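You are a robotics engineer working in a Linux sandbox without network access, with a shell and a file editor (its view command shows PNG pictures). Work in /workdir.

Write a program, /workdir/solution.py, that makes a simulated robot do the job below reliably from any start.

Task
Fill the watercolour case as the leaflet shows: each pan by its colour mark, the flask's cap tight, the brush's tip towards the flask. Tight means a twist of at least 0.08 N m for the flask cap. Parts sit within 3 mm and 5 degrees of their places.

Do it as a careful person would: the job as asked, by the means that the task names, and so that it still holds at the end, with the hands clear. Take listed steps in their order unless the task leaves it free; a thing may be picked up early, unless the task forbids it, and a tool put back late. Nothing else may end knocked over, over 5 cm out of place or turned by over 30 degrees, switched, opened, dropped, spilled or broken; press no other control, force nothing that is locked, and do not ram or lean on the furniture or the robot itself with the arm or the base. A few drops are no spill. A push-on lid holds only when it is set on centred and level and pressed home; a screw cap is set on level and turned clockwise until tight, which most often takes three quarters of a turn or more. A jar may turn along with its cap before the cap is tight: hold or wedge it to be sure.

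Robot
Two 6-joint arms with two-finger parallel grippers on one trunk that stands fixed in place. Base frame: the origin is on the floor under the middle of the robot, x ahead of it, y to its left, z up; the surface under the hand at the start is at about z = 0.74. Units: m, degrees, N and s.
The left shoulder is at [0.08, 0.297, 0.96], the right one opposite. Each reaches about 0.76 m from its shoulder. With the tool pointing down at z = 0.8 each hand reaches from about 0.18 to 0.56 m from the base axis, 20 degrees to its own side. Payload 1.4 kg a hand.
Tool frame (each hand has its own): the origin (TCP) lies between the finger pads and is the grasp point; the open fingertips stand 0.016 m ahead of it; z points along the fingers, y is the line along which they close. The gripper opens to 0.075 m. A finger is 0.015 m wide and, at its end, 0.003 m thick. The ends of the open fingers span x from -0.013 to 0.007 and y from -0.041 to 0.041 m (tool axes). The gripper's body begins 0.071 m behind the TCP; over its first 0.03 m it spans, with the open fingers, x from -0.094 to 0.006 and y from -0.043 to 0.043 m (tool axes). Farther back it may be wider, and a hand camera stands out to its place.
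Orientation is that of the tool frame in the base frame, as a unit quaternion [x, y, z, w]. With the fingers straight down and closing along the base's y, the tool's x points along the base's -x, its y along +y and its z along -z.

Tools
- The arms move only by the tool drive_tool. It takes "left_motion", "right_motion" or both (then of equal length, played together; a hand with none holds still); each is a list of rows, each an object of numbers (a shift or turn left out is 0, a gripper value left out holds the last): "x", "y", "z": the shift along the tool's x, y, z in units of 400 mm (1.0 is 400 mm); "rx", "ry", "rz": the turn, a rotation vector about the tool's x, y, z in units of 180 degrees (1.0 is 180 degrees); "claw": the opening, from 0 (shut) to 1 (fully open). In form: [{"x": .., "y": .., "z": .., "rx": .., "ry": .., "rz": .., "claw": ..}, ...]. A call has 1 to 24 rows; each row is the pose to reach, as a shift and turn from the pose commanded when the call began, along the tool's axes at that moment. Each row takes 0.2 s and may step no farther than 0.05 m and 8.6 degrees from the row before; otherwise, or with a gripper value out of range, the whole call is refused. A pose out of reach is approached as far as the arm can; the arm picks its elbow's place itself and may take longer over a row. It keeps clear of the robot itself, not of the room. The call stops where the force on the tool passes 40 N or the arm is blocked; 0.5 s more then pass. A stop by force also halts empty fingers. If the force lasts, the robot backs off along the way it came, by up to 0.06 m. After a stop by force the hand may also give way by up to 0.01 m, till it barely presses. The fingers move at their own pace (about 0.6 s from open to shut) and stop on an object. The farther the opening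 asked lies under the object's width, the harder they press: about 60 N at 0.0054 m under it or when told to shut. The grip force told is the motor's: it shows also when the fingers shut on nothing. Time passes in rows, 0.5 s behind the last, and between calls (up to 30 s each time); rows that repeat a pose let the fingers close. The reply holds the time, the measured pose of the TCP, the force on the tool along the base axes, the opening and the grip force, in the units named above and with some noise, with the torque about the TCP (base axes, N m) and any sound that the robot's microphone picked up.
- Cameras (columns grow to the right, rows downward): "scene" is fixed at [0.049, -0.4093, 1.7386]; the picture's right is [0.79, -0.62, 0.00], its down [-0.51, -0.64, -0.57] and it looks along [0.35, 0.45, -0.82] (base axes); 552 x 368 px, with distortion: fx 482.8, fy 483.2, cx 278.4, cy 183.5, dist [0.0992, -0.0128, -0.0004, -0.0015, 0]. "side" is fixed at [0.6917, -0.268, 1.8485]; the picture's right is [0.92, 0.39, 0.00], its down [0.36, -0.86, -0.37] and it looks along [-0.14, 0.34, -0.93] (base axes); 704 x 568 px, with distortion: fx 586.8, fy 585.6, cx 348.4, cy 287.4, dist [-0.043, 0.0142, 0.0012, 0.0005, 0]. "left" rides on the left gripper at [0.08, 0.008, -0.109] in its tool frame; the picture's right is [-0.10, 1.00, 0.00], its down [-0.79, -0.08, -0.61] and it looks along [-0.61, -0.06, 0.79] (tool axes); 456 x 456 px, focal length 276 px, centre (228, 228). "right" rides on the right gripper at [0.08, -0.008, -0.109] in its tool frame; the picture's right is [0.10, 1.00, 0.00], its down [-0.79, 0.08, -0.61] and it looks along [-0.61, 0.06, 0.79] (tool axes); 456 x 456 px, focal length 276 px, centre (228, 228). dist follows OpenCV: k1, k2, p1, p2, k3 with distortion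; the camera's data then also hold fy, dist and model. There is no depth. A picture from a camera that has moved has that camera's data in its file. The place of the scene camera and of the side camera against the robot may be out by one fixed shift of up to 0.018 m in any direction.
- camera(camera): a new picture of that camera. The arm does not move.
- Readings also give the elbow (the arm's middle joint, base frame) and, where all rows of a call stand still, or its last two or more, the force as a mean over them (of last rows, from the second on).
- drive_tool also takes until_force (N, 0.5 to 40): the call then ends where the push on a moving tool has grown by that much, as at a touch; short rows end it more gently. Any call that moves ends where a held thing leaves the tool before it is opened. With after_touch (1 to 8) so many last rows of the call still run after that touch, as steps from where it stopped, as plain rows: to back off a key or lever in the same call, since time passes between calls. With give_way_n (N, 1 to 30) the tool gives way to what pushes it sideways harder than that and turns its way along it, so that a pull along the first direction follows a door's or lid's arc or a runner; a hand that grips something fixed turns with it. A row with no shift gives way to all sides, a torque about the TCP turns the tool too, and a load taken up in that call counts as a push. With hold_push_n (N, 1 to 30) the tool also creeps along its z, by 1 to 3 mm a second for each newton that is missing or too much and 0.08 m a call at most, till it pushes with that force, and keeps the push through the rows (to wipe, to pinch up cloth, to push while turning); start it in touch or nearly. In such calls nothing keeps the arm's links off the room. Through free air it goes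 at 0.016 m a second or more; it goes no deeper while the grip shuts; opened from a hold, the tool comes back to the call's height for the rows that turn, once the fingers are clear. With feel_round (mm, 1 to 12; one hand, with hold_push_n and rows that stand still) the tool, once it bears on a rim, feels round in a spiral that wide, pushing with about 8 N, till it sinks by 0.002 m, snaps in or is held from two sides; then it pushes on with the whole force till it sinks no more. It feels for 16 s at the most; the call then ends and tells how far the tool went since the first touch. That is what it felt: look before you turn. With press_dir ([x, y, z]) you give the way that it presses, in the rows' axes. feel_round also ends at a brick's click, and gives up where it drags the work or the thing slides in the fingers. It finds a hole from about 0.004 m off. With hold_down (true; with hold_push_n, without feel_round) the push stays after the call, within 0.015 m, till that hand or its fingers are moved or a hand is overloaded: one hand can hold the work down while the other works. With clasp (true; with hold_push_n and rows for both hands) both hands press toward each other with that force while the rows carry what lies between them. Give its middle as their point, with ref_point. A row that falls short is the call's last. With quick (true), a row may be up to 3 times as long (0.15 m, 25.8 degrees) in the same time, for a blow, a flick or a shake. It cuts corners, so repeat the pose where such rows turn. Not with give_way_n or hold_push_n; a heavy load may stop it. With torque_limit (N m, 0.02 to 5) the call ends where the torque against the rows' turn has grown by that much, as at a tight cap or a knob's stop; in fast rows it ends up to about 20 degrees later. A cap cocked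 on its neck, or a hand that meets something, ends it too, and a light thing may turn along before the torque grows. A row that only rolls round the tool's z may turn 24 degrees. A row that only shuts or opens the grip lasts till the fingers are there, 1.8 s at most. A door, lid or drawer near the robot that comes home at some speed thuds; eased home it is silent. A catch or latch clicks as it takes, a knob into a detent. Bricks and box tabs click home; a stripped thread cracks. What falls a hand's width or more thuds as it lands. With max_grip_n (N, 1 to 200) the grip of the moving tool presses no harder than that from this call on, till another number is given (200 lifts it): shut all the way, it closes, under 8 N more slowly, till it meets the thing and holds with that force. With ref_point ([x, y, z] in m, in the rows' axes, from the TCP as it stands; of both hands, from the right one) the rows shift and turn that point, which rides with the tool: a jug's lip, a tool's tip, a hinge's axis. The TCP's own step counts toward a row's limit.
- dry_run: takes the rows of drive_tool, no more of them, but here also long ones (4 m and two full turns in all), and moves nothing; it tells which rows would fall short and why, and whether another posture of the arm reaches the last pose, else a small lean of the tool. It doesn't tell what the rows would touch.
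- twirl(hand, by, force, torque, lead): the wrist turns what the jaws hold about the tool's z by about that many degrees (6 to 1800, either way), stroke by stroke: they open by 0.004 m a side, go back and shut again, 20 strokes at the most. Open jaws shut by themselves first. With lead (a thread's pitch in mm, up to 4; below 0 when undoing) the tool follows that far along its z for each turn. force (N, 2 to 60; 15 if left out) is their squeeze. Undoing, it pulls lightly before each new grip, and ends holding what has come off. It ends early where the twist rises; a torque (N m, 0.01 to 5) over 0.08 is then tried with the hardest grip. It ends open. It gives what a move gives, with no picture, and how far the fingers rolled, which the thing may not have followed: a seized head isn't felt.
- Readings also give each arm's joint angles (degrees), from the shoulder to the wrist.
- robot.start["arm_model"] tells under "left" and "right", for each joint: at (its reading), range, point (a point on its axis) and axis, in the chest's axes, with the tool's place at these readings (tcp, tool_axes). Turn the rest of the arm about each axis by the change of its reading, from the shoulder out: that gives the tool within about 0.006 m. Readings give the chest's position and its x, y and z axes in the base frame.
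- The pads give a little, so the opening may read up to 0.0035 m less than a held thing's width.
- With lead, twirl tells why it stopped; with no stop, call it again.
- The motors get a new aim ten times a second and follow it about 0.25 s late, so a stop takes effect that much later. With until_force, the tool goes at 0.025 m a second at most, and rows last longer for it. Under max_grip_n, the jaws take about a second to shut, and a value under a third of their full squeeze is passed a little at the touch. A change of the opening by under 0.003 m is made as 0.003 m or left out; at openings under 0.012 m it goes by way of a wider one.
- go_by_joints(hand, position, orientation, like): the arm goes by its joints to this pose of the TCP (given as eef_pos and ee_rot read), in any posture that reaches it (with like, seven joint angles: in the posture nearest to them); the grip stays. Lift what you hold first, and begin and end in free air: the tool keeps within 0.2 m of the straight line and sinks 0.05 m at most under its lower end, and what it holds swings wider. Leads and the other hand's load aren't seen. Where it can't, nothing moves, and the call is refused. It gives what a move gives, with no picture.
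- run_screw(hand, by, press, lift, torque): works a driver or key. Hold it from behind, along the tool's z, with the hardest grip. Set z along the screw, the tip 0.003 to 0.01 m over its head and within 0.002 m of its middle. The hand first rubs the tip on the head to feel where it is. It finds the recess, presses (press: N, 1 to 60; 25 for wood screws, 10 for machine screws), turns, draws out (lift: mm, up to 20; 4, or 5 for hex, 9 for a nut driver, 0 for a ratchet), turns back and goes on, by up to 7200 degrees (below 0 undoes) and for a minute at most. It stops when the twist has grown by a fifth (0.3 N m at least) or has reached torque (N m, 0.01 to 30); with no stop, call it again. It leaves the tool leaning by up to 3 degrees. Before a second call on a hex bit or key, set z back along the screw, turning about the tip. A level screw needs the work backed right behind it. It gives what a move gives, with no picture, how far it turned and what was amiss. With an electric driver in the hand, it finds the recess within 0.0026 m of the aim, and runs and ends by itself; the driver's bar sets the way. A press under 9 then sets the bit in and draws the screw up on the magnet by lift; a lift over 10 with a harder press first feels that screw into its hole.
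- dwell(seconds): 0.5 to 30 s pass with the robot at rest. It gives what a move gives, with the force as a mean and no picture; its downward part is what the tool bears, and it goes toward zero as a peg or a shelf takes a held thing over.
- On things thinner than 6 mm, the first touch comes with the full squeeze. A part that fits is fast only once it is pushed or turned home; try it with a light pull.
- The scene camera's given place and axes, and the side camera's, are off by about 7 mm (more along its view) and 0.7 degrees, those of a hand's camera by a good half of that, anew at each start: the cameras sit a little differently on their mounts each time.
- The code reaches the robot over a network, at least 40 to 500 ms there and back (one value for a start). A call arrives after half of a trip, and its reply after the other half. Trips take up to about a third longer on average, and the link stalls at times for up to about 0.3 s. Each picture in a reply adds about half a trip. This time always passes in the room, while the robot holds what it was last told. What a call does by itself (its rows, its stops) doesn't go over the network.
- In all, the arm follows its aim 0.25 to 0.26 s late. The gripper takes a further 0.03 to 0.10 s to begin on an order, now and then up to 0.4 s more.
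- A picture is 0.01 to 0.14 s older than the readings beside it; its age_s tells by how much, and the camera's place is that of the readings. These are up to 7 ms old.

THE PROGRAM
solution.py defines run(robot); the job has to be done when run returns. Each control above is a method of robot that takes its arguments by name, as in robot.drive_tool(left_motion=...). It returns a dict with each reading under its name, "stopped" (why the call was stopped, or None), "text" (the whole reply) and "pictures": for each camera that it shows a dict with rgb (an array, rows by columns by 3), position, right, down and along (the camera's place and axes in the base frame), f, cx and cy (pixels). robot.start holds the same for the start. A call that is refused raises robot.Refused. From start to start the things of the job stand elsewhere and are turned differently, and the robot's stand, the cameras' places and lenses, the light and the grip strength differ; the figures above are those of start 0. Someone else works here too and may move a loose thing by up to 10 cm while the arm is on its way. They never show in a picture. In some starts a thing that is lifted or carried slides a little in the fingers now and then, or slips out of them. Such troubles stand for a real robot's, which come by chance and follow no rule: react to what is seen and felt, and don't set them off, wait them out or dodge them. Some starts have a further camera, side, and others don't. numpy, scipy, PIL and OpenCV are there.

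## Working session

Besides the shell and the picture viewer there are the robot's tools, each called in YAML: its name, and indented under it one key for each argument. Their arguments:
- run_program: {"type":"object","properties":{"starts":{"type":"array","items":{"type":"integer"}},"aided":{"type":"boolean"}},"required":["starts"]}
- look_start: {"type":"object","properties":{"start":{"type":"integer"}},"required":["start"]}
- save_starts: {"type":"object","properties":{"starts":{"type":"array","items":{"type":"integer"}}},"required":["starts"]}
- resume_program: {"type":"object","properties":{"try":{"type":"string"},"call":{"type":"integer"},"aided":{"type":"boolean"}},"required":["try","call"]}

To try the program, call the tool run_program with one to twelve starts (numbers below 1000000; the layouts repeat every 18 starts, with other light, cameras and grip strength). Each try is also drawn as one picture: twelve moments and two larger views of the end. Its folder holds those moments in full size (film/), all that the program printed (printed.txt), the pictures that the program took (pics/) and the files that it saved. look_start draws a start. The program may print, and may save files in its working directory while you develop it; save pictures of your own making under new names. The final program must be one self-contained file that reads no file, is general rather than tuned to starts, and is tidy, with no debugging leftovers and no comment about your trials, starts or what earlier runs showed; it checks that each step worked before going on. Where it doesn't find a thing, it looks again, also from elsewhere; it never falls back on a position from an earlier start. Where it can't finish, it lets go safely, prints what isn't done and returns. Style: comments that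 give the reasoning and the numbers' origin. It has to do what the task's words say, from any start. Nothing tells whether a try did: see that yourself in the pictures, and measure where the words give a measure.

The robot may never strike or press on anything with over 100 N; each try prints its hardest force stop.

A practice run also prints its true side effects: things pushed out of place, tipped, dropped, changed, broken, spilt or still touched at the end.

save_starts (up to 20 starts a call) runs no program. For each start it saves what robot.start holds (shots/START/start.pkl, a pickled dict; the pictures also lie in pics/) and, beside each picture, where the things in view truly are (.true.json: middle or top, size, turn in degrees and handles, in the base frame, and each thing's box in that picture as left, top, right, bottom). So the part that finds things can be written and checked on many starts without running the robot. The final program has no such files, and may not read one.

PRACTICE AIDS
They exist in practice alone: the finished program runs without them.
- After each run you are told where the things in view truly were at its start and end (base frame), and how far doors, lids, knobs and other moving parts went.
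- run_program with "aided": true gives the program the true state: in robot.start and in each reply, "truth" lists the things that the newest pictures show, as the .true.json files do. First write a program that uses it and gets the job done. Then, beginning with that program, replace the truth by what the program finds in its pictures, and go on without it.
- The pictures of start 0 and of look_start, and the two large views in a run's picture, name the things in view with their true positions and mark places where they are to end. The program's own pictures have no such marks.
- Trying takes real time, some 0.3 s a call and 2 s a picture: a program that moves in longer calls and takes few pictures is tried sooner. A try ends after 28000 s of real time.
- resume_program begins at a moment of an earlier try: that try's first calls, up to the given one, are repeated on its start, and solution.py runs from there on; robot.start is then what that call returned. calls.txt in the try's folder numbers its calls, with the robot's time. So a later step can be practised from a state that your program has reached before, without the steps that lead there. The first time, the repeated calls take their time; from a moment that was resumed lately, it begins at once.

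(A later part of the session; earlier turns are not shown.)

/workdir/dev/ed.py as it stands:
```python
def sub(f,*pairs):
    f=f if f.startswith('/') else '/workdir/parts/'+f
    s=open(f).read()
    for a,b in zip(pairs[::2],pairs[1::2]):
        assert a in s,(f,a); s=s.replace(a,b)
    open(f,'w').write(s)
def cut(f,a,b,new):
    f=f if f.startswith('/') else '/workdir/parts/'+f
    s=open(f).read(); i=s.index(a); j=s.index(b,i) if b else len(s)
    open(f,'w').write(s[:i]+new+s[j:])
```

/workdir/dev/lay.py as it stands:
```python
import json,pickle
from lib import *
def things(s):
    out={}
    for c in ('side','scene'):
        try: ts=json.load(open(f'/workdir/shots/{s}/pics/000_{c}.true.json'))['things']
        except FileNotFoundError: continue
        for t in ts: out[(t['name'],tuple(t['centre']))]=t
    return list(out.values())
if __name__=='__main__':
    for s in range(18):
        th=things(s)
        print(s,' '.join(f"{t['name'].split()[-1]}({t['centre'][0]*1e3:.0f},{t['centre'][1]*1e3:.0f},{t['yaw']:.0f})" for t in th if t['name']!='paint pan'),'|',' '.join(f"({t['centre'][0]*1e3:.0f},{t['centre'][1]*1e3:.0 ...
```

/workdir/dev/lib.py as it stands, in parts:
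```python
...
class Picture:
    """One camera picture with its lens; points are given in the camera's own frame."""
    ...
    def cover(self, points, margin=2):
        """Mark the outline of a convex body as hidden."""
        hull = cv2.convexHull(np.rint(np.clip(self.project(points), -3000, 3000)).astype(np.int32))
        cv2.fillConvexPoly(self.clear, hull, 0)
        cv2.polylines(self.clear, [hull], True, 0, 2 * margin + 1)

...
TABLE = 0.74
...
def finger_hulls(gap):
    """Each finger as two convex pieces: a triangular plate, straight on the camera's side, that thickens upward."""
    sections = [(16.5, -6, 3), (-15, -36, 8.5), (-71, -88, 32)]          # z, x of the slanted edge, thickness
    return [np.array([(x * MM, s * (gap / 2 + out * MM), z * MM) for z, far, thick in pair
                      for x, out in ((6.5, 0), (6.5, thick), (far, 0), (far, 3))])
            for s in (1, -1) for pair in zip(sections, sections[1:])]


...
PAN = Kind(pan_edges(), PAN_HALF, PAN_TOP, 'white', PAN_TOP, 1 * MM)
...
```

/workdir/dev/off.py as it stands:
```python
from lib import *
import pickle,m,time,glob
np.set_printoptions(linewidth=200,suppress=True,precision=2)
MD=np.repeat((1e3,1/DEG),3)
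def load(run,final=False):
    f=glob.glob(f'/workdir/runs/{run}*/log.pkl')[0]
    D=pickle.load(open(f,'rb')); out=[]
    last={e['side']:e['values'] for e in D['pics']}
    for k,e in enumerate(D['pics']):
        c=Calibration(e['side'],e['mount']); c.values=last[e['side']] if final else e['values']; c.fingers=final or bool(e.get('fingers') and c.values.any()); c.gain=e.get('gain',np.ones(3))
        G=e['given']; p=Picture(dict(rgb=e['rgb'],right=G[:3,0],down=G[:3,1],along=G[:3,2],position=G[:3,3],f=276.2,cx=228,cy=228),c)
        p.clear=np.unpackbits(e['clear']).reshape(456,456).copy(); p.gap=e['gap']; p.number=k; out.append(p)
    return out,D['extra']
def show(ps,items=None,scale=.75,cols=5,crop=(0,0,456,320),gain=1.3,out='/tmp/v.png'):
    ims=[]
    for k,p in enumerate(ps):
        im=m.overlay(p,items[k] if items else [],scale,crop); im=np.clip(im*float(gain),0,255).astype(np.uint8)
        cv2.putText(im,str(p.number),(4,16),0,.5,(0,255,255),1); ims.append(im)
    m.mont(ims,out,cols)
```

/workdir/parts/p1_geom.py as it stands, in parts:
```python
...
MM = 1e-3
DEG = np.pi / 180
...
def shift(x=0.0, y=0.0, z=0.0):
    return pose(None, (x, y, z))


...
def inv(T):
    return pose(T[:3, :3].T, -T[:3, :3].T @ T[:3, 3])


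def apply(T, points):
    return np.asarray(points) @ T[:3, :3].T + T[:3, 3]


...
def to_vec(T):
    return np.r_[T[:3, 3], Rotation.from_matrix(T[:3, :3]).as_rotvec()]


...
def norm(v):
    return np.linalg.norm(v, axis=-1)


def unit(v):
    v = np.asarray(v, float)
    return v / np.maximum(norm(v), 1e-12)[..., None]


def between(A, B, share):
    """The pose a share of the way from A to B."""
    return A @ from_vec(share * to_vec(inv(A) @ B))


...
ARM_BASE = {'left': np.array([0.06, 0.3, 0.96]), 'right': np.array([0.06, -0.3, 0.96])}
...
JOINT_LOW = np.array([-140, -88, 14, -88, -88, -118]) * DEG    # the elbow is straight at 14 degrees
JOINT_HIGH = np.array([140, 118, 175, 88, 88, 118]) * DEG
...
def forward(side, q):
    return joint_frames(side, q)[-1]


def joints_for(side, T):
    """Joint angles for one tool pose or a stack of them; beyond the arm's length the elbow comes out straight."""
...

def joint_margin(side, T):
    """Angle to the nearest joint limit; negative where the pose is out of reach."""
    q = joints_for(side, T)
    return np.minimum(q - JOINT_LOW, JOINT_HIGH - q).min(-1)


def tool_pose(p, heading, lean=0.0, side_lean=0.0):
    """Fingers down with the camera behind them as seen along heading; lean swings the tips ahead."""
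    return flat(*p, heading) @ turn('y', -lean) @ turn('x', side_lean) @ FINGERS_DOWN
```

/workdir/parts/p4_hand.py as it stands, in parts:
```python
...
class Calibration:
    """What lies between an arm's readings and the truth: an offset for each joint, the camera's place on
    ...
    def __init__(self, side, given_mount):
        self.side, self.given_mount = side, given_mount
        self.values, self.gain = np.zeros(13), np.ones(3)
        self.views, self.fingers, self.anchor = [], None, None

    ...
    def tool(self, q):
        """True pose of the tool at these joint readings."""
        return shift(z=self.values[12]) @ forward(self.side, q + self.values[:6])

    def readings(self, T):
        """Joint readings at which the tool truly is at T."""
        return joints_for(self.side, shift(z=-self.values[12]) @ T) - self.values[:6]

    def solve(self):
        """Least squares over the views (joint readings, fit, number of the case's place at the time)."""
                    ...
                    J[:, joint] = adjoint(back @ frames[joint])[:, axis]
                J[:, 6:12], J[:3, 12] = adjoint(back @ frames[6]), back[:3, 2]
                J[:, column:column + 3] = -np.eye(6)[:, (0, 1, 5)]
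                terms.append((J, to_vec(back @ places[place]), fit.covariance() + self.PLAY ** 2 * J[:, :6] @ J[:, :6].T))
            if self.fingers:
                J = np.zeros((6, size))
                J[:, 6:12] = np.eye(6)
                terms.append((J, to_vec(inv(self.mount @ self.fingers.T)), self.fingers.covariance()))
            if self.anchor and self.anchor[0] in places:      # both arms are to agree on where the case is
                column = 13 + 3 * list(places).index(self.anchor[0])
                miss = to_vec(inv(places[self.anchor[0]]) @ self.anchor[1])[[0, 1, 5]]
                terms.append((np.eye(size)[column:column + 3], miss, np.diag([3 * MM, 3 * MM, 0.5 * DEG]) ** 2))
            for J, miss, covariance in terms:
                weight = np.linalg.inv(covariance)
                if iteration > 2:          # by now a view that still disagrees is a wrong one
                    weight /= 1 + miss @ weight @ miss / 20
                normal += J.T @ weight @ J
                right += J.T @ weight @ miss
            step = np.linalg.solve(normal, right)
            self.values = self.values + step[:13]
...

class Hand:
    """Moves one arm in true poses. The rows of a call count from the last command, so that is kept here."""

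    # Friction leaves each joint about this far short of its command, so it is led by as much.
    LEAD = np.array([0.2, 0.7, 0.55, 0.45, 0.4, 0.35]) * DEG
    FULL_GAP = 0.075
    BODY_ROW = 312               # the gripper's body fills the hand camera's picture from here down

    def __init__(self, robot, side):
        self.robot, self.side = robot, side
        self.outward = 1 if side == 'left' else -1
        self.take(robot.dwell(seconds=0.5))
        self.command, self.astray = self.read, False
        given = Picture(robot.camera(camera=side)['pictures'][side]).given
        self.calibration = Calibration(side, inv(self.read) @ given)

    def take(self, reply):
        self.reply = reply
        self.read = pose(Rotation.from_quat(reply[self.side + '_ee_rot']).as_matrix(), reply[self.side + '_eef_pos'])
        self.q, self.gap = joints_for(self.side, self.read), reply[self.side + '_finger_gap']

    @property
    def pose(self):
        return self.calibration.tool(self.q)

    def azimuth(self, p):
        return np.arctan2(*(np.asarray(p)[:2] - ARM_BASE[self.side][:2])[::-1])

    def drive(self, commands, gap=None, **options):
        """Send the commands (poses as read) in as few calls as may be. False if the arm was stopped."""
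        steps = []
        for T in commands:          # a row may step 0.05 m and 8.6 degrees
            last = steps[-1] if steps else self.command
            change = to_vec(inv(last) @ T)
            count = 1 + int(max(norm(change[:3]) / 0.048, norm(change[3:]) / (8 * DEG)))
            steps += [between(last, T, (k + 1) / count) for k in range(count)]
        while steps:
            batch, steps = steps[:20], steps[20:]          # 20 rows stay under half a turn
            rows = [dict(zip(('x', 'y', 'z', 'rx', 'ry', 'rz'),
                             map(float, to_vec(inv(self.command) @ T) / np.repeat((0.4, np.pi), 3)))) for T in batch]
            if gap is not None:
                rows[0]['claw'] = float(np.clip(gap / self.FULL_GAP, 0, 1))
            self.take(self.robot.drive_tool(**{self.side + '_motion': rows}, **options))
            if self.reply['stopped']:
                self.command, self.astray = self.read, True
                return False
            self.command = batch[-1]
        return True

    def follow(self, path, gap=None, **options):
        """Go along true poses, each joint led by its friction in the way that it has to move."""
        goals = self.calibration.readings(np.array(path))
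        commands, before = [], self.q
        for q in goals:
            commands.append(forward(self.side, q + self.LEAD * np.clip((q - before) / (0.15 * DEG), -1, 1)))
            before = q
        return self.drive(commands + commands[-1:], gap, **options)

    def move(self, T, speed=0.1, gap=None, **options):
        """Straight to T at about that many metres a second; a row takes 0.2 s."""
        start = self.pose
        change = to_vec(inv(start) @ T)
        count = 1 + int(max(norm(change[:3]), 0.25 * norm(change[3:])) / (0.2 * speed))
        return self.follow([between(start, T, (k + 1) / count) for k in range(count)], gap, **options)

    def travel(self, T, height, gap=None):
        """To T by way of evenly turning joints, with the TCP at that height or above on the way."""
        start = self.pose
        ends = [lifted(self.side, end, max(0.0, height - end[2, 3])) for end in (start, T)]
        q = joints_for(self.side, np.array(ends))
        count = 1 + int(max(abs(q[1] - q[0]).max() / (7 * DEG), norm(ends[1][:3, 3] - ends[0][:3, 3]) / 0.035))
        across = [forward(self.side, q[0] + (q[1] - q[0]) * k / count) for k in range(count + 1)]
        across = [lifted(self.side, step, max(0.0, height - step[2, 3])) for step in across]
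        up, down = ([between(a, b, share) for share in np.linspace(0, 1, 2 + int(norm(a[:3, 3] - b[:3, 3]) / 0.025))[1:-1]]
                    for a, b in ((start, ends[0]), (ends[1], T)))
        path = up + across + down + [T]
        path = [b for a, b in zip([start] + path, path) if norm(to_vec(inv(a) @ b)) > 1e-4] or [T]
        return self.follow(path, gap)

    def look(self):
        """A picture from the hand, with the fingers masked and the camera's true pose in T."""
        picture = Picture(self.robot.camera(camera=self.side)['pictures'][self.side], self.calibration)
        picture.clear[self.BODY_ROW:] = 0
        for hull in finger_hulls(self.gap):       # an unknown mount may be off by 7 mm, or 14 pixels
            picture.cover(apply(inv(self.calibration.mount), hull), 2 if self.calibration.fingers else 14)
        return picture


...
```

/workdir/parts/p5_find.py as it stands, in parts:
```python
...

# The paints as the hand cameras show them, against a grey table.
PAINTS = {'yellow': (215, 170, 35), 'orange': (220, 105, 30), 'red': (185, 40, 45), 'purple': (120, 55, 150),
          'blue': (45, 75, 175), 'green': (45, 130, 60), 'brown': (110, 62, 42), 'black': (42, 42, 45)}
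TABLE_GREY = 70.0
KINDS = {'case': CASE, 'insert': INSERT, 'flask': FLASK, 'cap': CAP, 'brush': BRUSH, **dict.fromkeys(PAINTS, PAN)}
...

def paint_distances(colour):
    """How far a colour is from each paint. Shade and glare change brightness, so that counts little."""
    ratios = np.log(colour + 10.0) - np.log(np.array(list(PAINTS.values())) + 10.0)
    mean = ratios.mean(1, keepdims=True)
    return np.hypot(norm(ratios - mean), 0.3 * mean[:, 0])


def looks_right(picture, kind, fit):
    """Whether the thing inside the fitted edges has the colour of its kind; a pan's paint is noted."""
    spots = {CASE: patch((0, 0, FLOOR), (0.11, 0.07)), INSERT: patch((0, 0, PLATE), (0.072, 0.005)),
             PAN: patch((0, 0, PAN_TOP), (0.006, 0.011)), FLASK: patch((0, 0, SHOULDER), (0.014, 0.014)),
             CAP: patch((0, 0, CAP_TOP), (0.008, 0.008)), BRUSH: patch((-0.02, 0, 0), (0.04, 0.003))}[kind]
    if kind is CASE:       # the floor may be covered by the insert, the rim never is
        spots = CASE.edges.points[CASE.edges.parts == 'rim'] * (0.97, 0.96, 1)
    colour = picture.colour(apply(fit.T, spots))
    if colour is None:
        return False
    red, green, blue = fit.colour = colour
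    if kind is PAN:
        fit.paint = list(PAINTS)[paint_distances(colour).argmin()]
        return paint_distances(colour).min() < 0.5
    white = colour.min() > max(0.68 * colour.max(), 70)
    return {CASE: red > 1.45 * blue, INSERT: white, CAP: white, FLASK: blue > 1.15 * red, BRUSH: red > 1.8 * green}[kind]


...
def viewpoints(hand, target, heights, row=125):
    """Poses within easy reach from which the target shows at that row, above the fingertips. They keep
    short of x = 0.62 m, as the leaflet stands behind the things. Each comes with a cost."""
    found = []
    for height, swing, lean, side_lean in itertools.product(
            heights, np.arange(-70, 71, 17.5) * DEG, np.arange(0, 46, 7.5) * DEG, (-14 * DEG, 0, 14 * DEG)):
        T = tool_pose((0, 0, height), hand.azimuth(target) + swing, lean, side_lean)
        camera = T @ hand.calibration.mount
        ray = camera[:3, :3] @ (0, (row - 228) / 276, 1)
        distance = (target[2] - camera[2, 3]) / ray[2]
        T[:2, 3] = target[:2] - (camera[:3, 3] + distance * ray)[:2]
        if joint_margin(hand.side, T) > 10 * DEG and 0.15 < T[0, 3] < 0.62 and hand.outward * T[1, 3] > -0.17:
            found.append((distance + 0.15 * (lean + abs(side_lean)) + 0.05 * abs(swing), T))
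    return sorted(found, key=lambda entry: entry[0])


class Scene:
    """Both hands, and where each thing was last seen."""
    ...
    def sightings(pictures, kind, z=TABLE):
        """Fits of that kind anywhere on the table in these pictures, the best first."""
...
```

```bash
cd /workdir/dev && python - <<'EOF'
from ed import *
# ---- hand
cut('p4_hand.py','class Hand:',None,'''class Hand:
    """Moves one arm in true poses. The rows of a call count from the last command, so that is kept here."""

    # Friction leaves each joint about this far short of its command, so it is led by as much.
    LEAD = np.array([0.2, 0.7, 0.5, 0.35, 0.3, 0.35]) * DEG
    FULL_GAP = 0.075
    BODY_ROW = 312               # the gripper's body fills the hand camera's picture from here down

    def __init__(self, robot, side):
        self.robot, self.side = robot, side
        self.outward = 1 if side == 'left' else -1
        self.take(robot.dwell(seconds=0.5))
        self.command, self.astray = self.read, False
        given = Picture(robot.camera(camera=side)['pictures'][side]).given
        self.calibration = Calibration(side, inv(self.read) @ given)

    def take(self, reply):
        self.reply = reply
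        self.read = pose(Rotation.from_quat(reply[self.side + '_ee_rot']).as_matrix(), reply[self.side + '_eef_pos'])
        self.q, self.gap = joints_for(self.side, self.read), reply[self.side + '_finger_gap']

    def call(self, control, **arguments):
        """Use a control that leaves the command unknown."""
        self.take(control(**arguments))
        self.command, self.astray = self.read, True

    @property
    def pose(self):
        return self.calibration.tool(self.q)

    def azimuth(self, p):
        return np.arctan2(*(np.asarray(p)[:2] - ARM_BASE[self.side][:2])[::-1])

    def margin(self, T):
        """Angle to the nearest joint limit at one true pose or a stack of them."""
        q = self.calibration.readings(T)
        return np.minimum(q - JOINT_LOW, JOINT_HIGH - q).min(-1)

    def drive(self, commands, gap=None, **options):
        """Send the commands (poses as read) in as few calls as may be. False if the arm was stopped."""
        steps = []
        for T in commands:          # a row may step 0.05 m and 8.6 degrees
            last = steps[-1] if steps else self.command
            change = to_vec(inv(last) @ T)
            count = 1 + int(max(norm(change[:3]) / 0.048, norm(change[3:]) / (8 * DEG)))
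            steps += [between(last, T, (k + 1) / count) for k in range(count)]
        while steps:
            batch, steps = steps[:20], steps[20:]          # 20 rows stay under half a turn
            rows = [dict(zip(('x', 'y', 'z', 'rx', 'ry', 'rz'),
                             map(float, to_vec(inv(self.command) @ T).round(7) / np.repeat((0.4, np.pi), 3))))
                    for T in batch]
            if gap is not None:
                rows[0]['claw'] = float(np.clip(gap / self.FULL_GAP, 0, 1))
            self.take(self.robot.drive_tool(**{self.side + '_motion': rows}, **options))
            if self.reply['stopped']:
                self.command, self.astray = self.read, True
                return False
            self.command = batch[-1]
        return True

    def fingers(self, gap):
        self.drive([self.command], gap)

    def follow(self, path, gap=None, **options):
        """Go along true poses, each joint led by its friction in the way that it has to move."""
        commands, before = [], self.q
        for q in self.calibration.readings(np.array(path)):
            lead = self.LEAD * np.clip((q - before) / (0.15 * DEG), -1, 1)
            commands.append(forward(self.side, np.clip(q + lead, JOINT_LOW, JOINT_HIGH)))
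            before = q
        return self.drive(commands + commands[-1:], gap, **options)

    def move(self, *goals, speed=0.1, gap=None, **options):
        """In straight lines through the goals at about that many metres a second; a row takes 0.2 s."""
        path = [self.pose]
        for T in goals:
            start = path[-1]
            change = to_vec(inv(start) @ T)
            count = 1 + int(max(norm(change[:3]), 0.25 * norm(change[3:])) / (0.2 * speed))
            path += [between(start, T, (k + 1) / count) for k in range(count)]
        return self.follow(path[1:], gap, **options)

    def lifted(self, T, rise):
        """T raised; where that would overstretch the arm it is also drawn towards the shoulder."""
        inward = unit(ARM_BASE[self.side][:2] - T[:2, 3])
        raised = np.array([shift(*inward * back, max(rise, 0.0)) @ T for back in np.arange(0, 0.1, 0.004)])
        return raised[np.argmax(self.margin(raised) >= min(self.margin(T), 10 * DEG) - 1e-6)]

    def rise(self, by, speed=0.1):
        """Straight up into free air, where go_by_joints can make a lost command known again."""
        done = self.move(self.lifted(self.pose, by), speed=speed)
        if self.astray:
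            T = self.read
            try:
                self.take(self.robot.go_by_joints(
                    hand=self.side, position=T[:3, 3].tolist(), like=list(self.reply[self.side + '_joint angles']),
                    orientation=Rotation.from_matrix(T[:3, :3]).as_quat().tolist()))
                self.command, self.astray = T, False
            except self.robot.Refused:
                pass
        return done

    def route(self, T, height):
        """A way to T with evenly turning joints and with the TCP at that height or above."""
        start = self.pose
        ends = [self.lifted(end, height - end[2, 3]) for end in (start, T)]
        q = self.calibration.readings(np.array(ends))
        count = 1 + int(max(abs(q[1] - q[0]).max() / (7 * DEG), norm(ends[1][:3, 3] - ends[0][:3, 3]) / 0.035))
        across = [self.calibration.tool(q[0] + (q[1] - q[0]) * k / count) for k in range(count + 1)]
        across = [self.lifted(step, height - step[2, 3]) for step in across]
        up, down = ([between(a, b, share) for share in np.linspace(0, 1, 2 + int(norm(a[:3, 3] - b[:3, 3]) / 0.02))[1:-1]]
                    for a, b in ((start, ends[0]), (ends[1], T)))
        path = up + across + down + [T]
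        return [b for a, b in zip([start] + path, path) if norm(to_vec(inv(a) @ b)) > 1e-4] or [T]

    def travel(self, T, height=TABLE + 0.1, gap=None):
        if self.astray:
            self.rise(0.03)
        return self.follow(self.route(T, height), gap)

    def look(self):
        """A picture from the hand, with the fingers masked and the camera's true pose in T."""
        picture = Picture(self.robot.camera(camera=self.side)['pictures'][self.side], self.calibration)
        picture.clear[self.BODY_ROW:] = 0
        for hull in finger_hulls(self.gap):       # an unknown mount may be off by 7 mm, or 14 pixels
            picture.cover(apply(inv(self.calibration.mount), hull), 2 if self.calibration.fingers else 14)
        return picture
''')
sub('p4_hand.py',"self.views, self.fingers, self.anchor = [], None, None","self.views, self.fingers, self.anchors = [], None, {}",
'''            if self.anchor and self.anchor[0] in places:      # both arms are to agree on where the case is
                column = 13 + 3 * list(places).index(self.anchor[0])
                miss = to_vec(inv(places[self.anchor[0]]) @ self.anchor[1])[[0, 1, 5]]
''','''            for place in self.anchors.keys() & places.keys():      # where the other arm has seen the case
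                column = 13 + 3 * list(places).index(place)
                miss = to_vec(inv(places[place]) @ self.anchors[place])[[0, 1, 5]]
''',
"terms.append((np.eye(size)[column:column + 3], miss, np.diag([3 * MM, 3 * MM, 0.5 * DEG]) ** 2))",
"terms.append((np.eye(size)[column:column + 3], miss, np.diag([5 * MM, 5 * MM, 1 * DEG]) ** 2))")
cut('p1_geom.py','def joint_margin','def tool_pose','')
# ---- colours
cut('p5_find.py','# The paints as','TABLE_GREY','''# The paints as the hand cameras show them, against a grey table, in the leaflet's order.
PAINTS = {'yellow': (215, 182, 42), 'orange': (200, 105, 42), 'red': (185, 55, 55), 'purple': (132, 75, 166),
          'blue': (55, 85, 172), 'green': (58, 132, 62), 'brown': (98, 62, 42), 'black': (48, 48, 51)}
''')
cut('p5_find.py','def paint_distances','def looks_right','''def paint_distances(colour):
    """How unlike each paint a colour is. Shade scales a paint by a quarter or so, glare adds white to it."""
    distances = []
    for paint in np.array(list(PAINTS.values()), float):
        scatter = np.eye(3) * (4 + 0.04 * norm(paint)) ** 2 + np.outer(paint, paint) * 0.22 ** 2 + 25.0 ** 2
        distances.append((colour - paint) @ np.linalg.solve(scatter, colour - paint))
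    return np.sqrt(distances)


''')
sub('p5_find.py','''        fit.paint = list(PAINTS)[paint_distances(colour).argmin()]
        return paint_distances(colour).min() < 0.5
''','''        fit.unlike = dict(zip(PAINTS, paint_distances(colour)))
        return min(fit.unlike.values()) < 4
''',"joint_margin(hand.side, T) > 10 * DEG","hand.margin(T) > 10 * DEG")
EOF
sh build.sh; cat > t13.py <<'EOF'
from off import *
import lay
for run,s in (('013_start19',1),('013_start20',2)):
  ps,_=load(run,True)
  for sl in (ps[:8],ps[8:16]):
    md=np.median([p.raw[:180:4,::4] for p in sl],(0,1,2))
    for p in sl: p.calibration.gain=70/md
  tr=np.array([t['centre'][:2] for t in lay.things(s) if t['name']=='paint pan'])
  f=Scene.sightings(ps[:16],PAN)
  for k,n in enumerate(list(PAINTS)+['none']):
    g=[g for g in f if (norm(tr[k]-g.world[:2,3])<.03 if k<8 else norm(tr-g.world[:2,3]).min()>.03)]
    print(n,[(min(x.unlike,key=x.unlike.get)[:3],*np.sort(list(x.unlike.values()))[:2].round(1).tolist(),round(float(x.quality),2)) for x in g])
EOF
python t13.py
```

```text
yellow [('yel', 0.7, 4.2, 0.6), ('yel', 0.3, 4.8, 0.55)]
orange [('ora', 0.4, 3.4, 0.64), ('ora', 0.1, 3.3, 0.59), ('ora', 0.7, 3.3, 0.56), ('ora', 0.3, 3.4, 0.55)]
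red [('red', 0.3, 3.1, 0.61), ('red', 0.2, 3.1, 0.61), ('red', 0.5, 3.2, 0.55)]
purple [('pur', 0.2, 5.4, 0.58), ('pur', 1.2, 4.1, 0.57)]
blue [('blu', 0.3, 5.0, 0.62), ('blu', 0.2, 5.3, 0.61), ('blu', 0.3, 5.0, 0.56), ('blu', 0.4, 5.6, 0.39), ('blu', 0.4, 5.6, 0.28)]
green [('gre', 0.5, 4.9, 0.57), ('gre', 0.6, 5.5, 0.57), ('gre', 0.6, 5.4, 0.5)]
brown [('bro', 0.8, 3.0, 0.62), ('bro', 1.4, 3.2, 0.61), ('bro', 0.4, 2.7, 0.53)]
black [('bla', 0.8, 3.1, 0.64), ('bla', 0.7, 3.0, 0.59), ('bla', 0.6, 3.0, 0.56)]
none [('bro', 2.6, 3.2, 0.08), ('bro', 2.9, 3.3, 0.07)]
yellow [('yel', 0.9, 3.8, 0.63), ('yel', 3.5, 5.7, 0.36), ('yel', 2.9, 5.1, 0.31), ('yel', 2.9, 4.8, 0.17)]
orange [('ora', 2.0, 2.5, 0.61), ('ora', 2.5, 2.6, 0.61), ('ora', 1.8, 2.5, 0.54), ('bro', 2.8, 3.3, 0.54), ('bro', 3.2, 3.3, 0.09)]
red [('red', 0.4, 2.9, 0.42), ('red', 0.4, 3.0, 0.27), ('red', 1.1, 2.7, 0.18), ('red', 0.8, 2.8, 0.17)]
purple [('pur', 0.6, 4.9, 0.42), ('pur', 0.6, 4.8, 0.32)]
blue [('blu', 0.8, 5.2, 0.61), ('blu', 0.9, 5.1, 0.59), ('blu', 0.4, 5.0, 0.55), ('blu', 0.7, 5.9, 0.53), ('blu', 0.8, 4.7, 0.46)]
green [('gre', 0.7, 4.8, 0.51), ('gre', 0.6, 5.0, 0.46), ('gre', 0.4, 4.9, 0.38), ('gre', 0.4, 5.4, 0.08)]
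brown [('bro', 0.5, 2.8, 0.23), ('bro', 0.3, 2.6, 0.15), ('bro', 0.6, 2.8, -0.0)]
black [('bla', 0.5, 3.1, 0.53), ('bla', 0.7, 3.0, 0.5), ('bla', 0.8, 3.2, 0.36), ('bla', 0.8, 3.2, 0.34), ('bla', 0.7, 3.2, 0.13), ('bla', 0.5, 3.2, -0.0)]
none []
```

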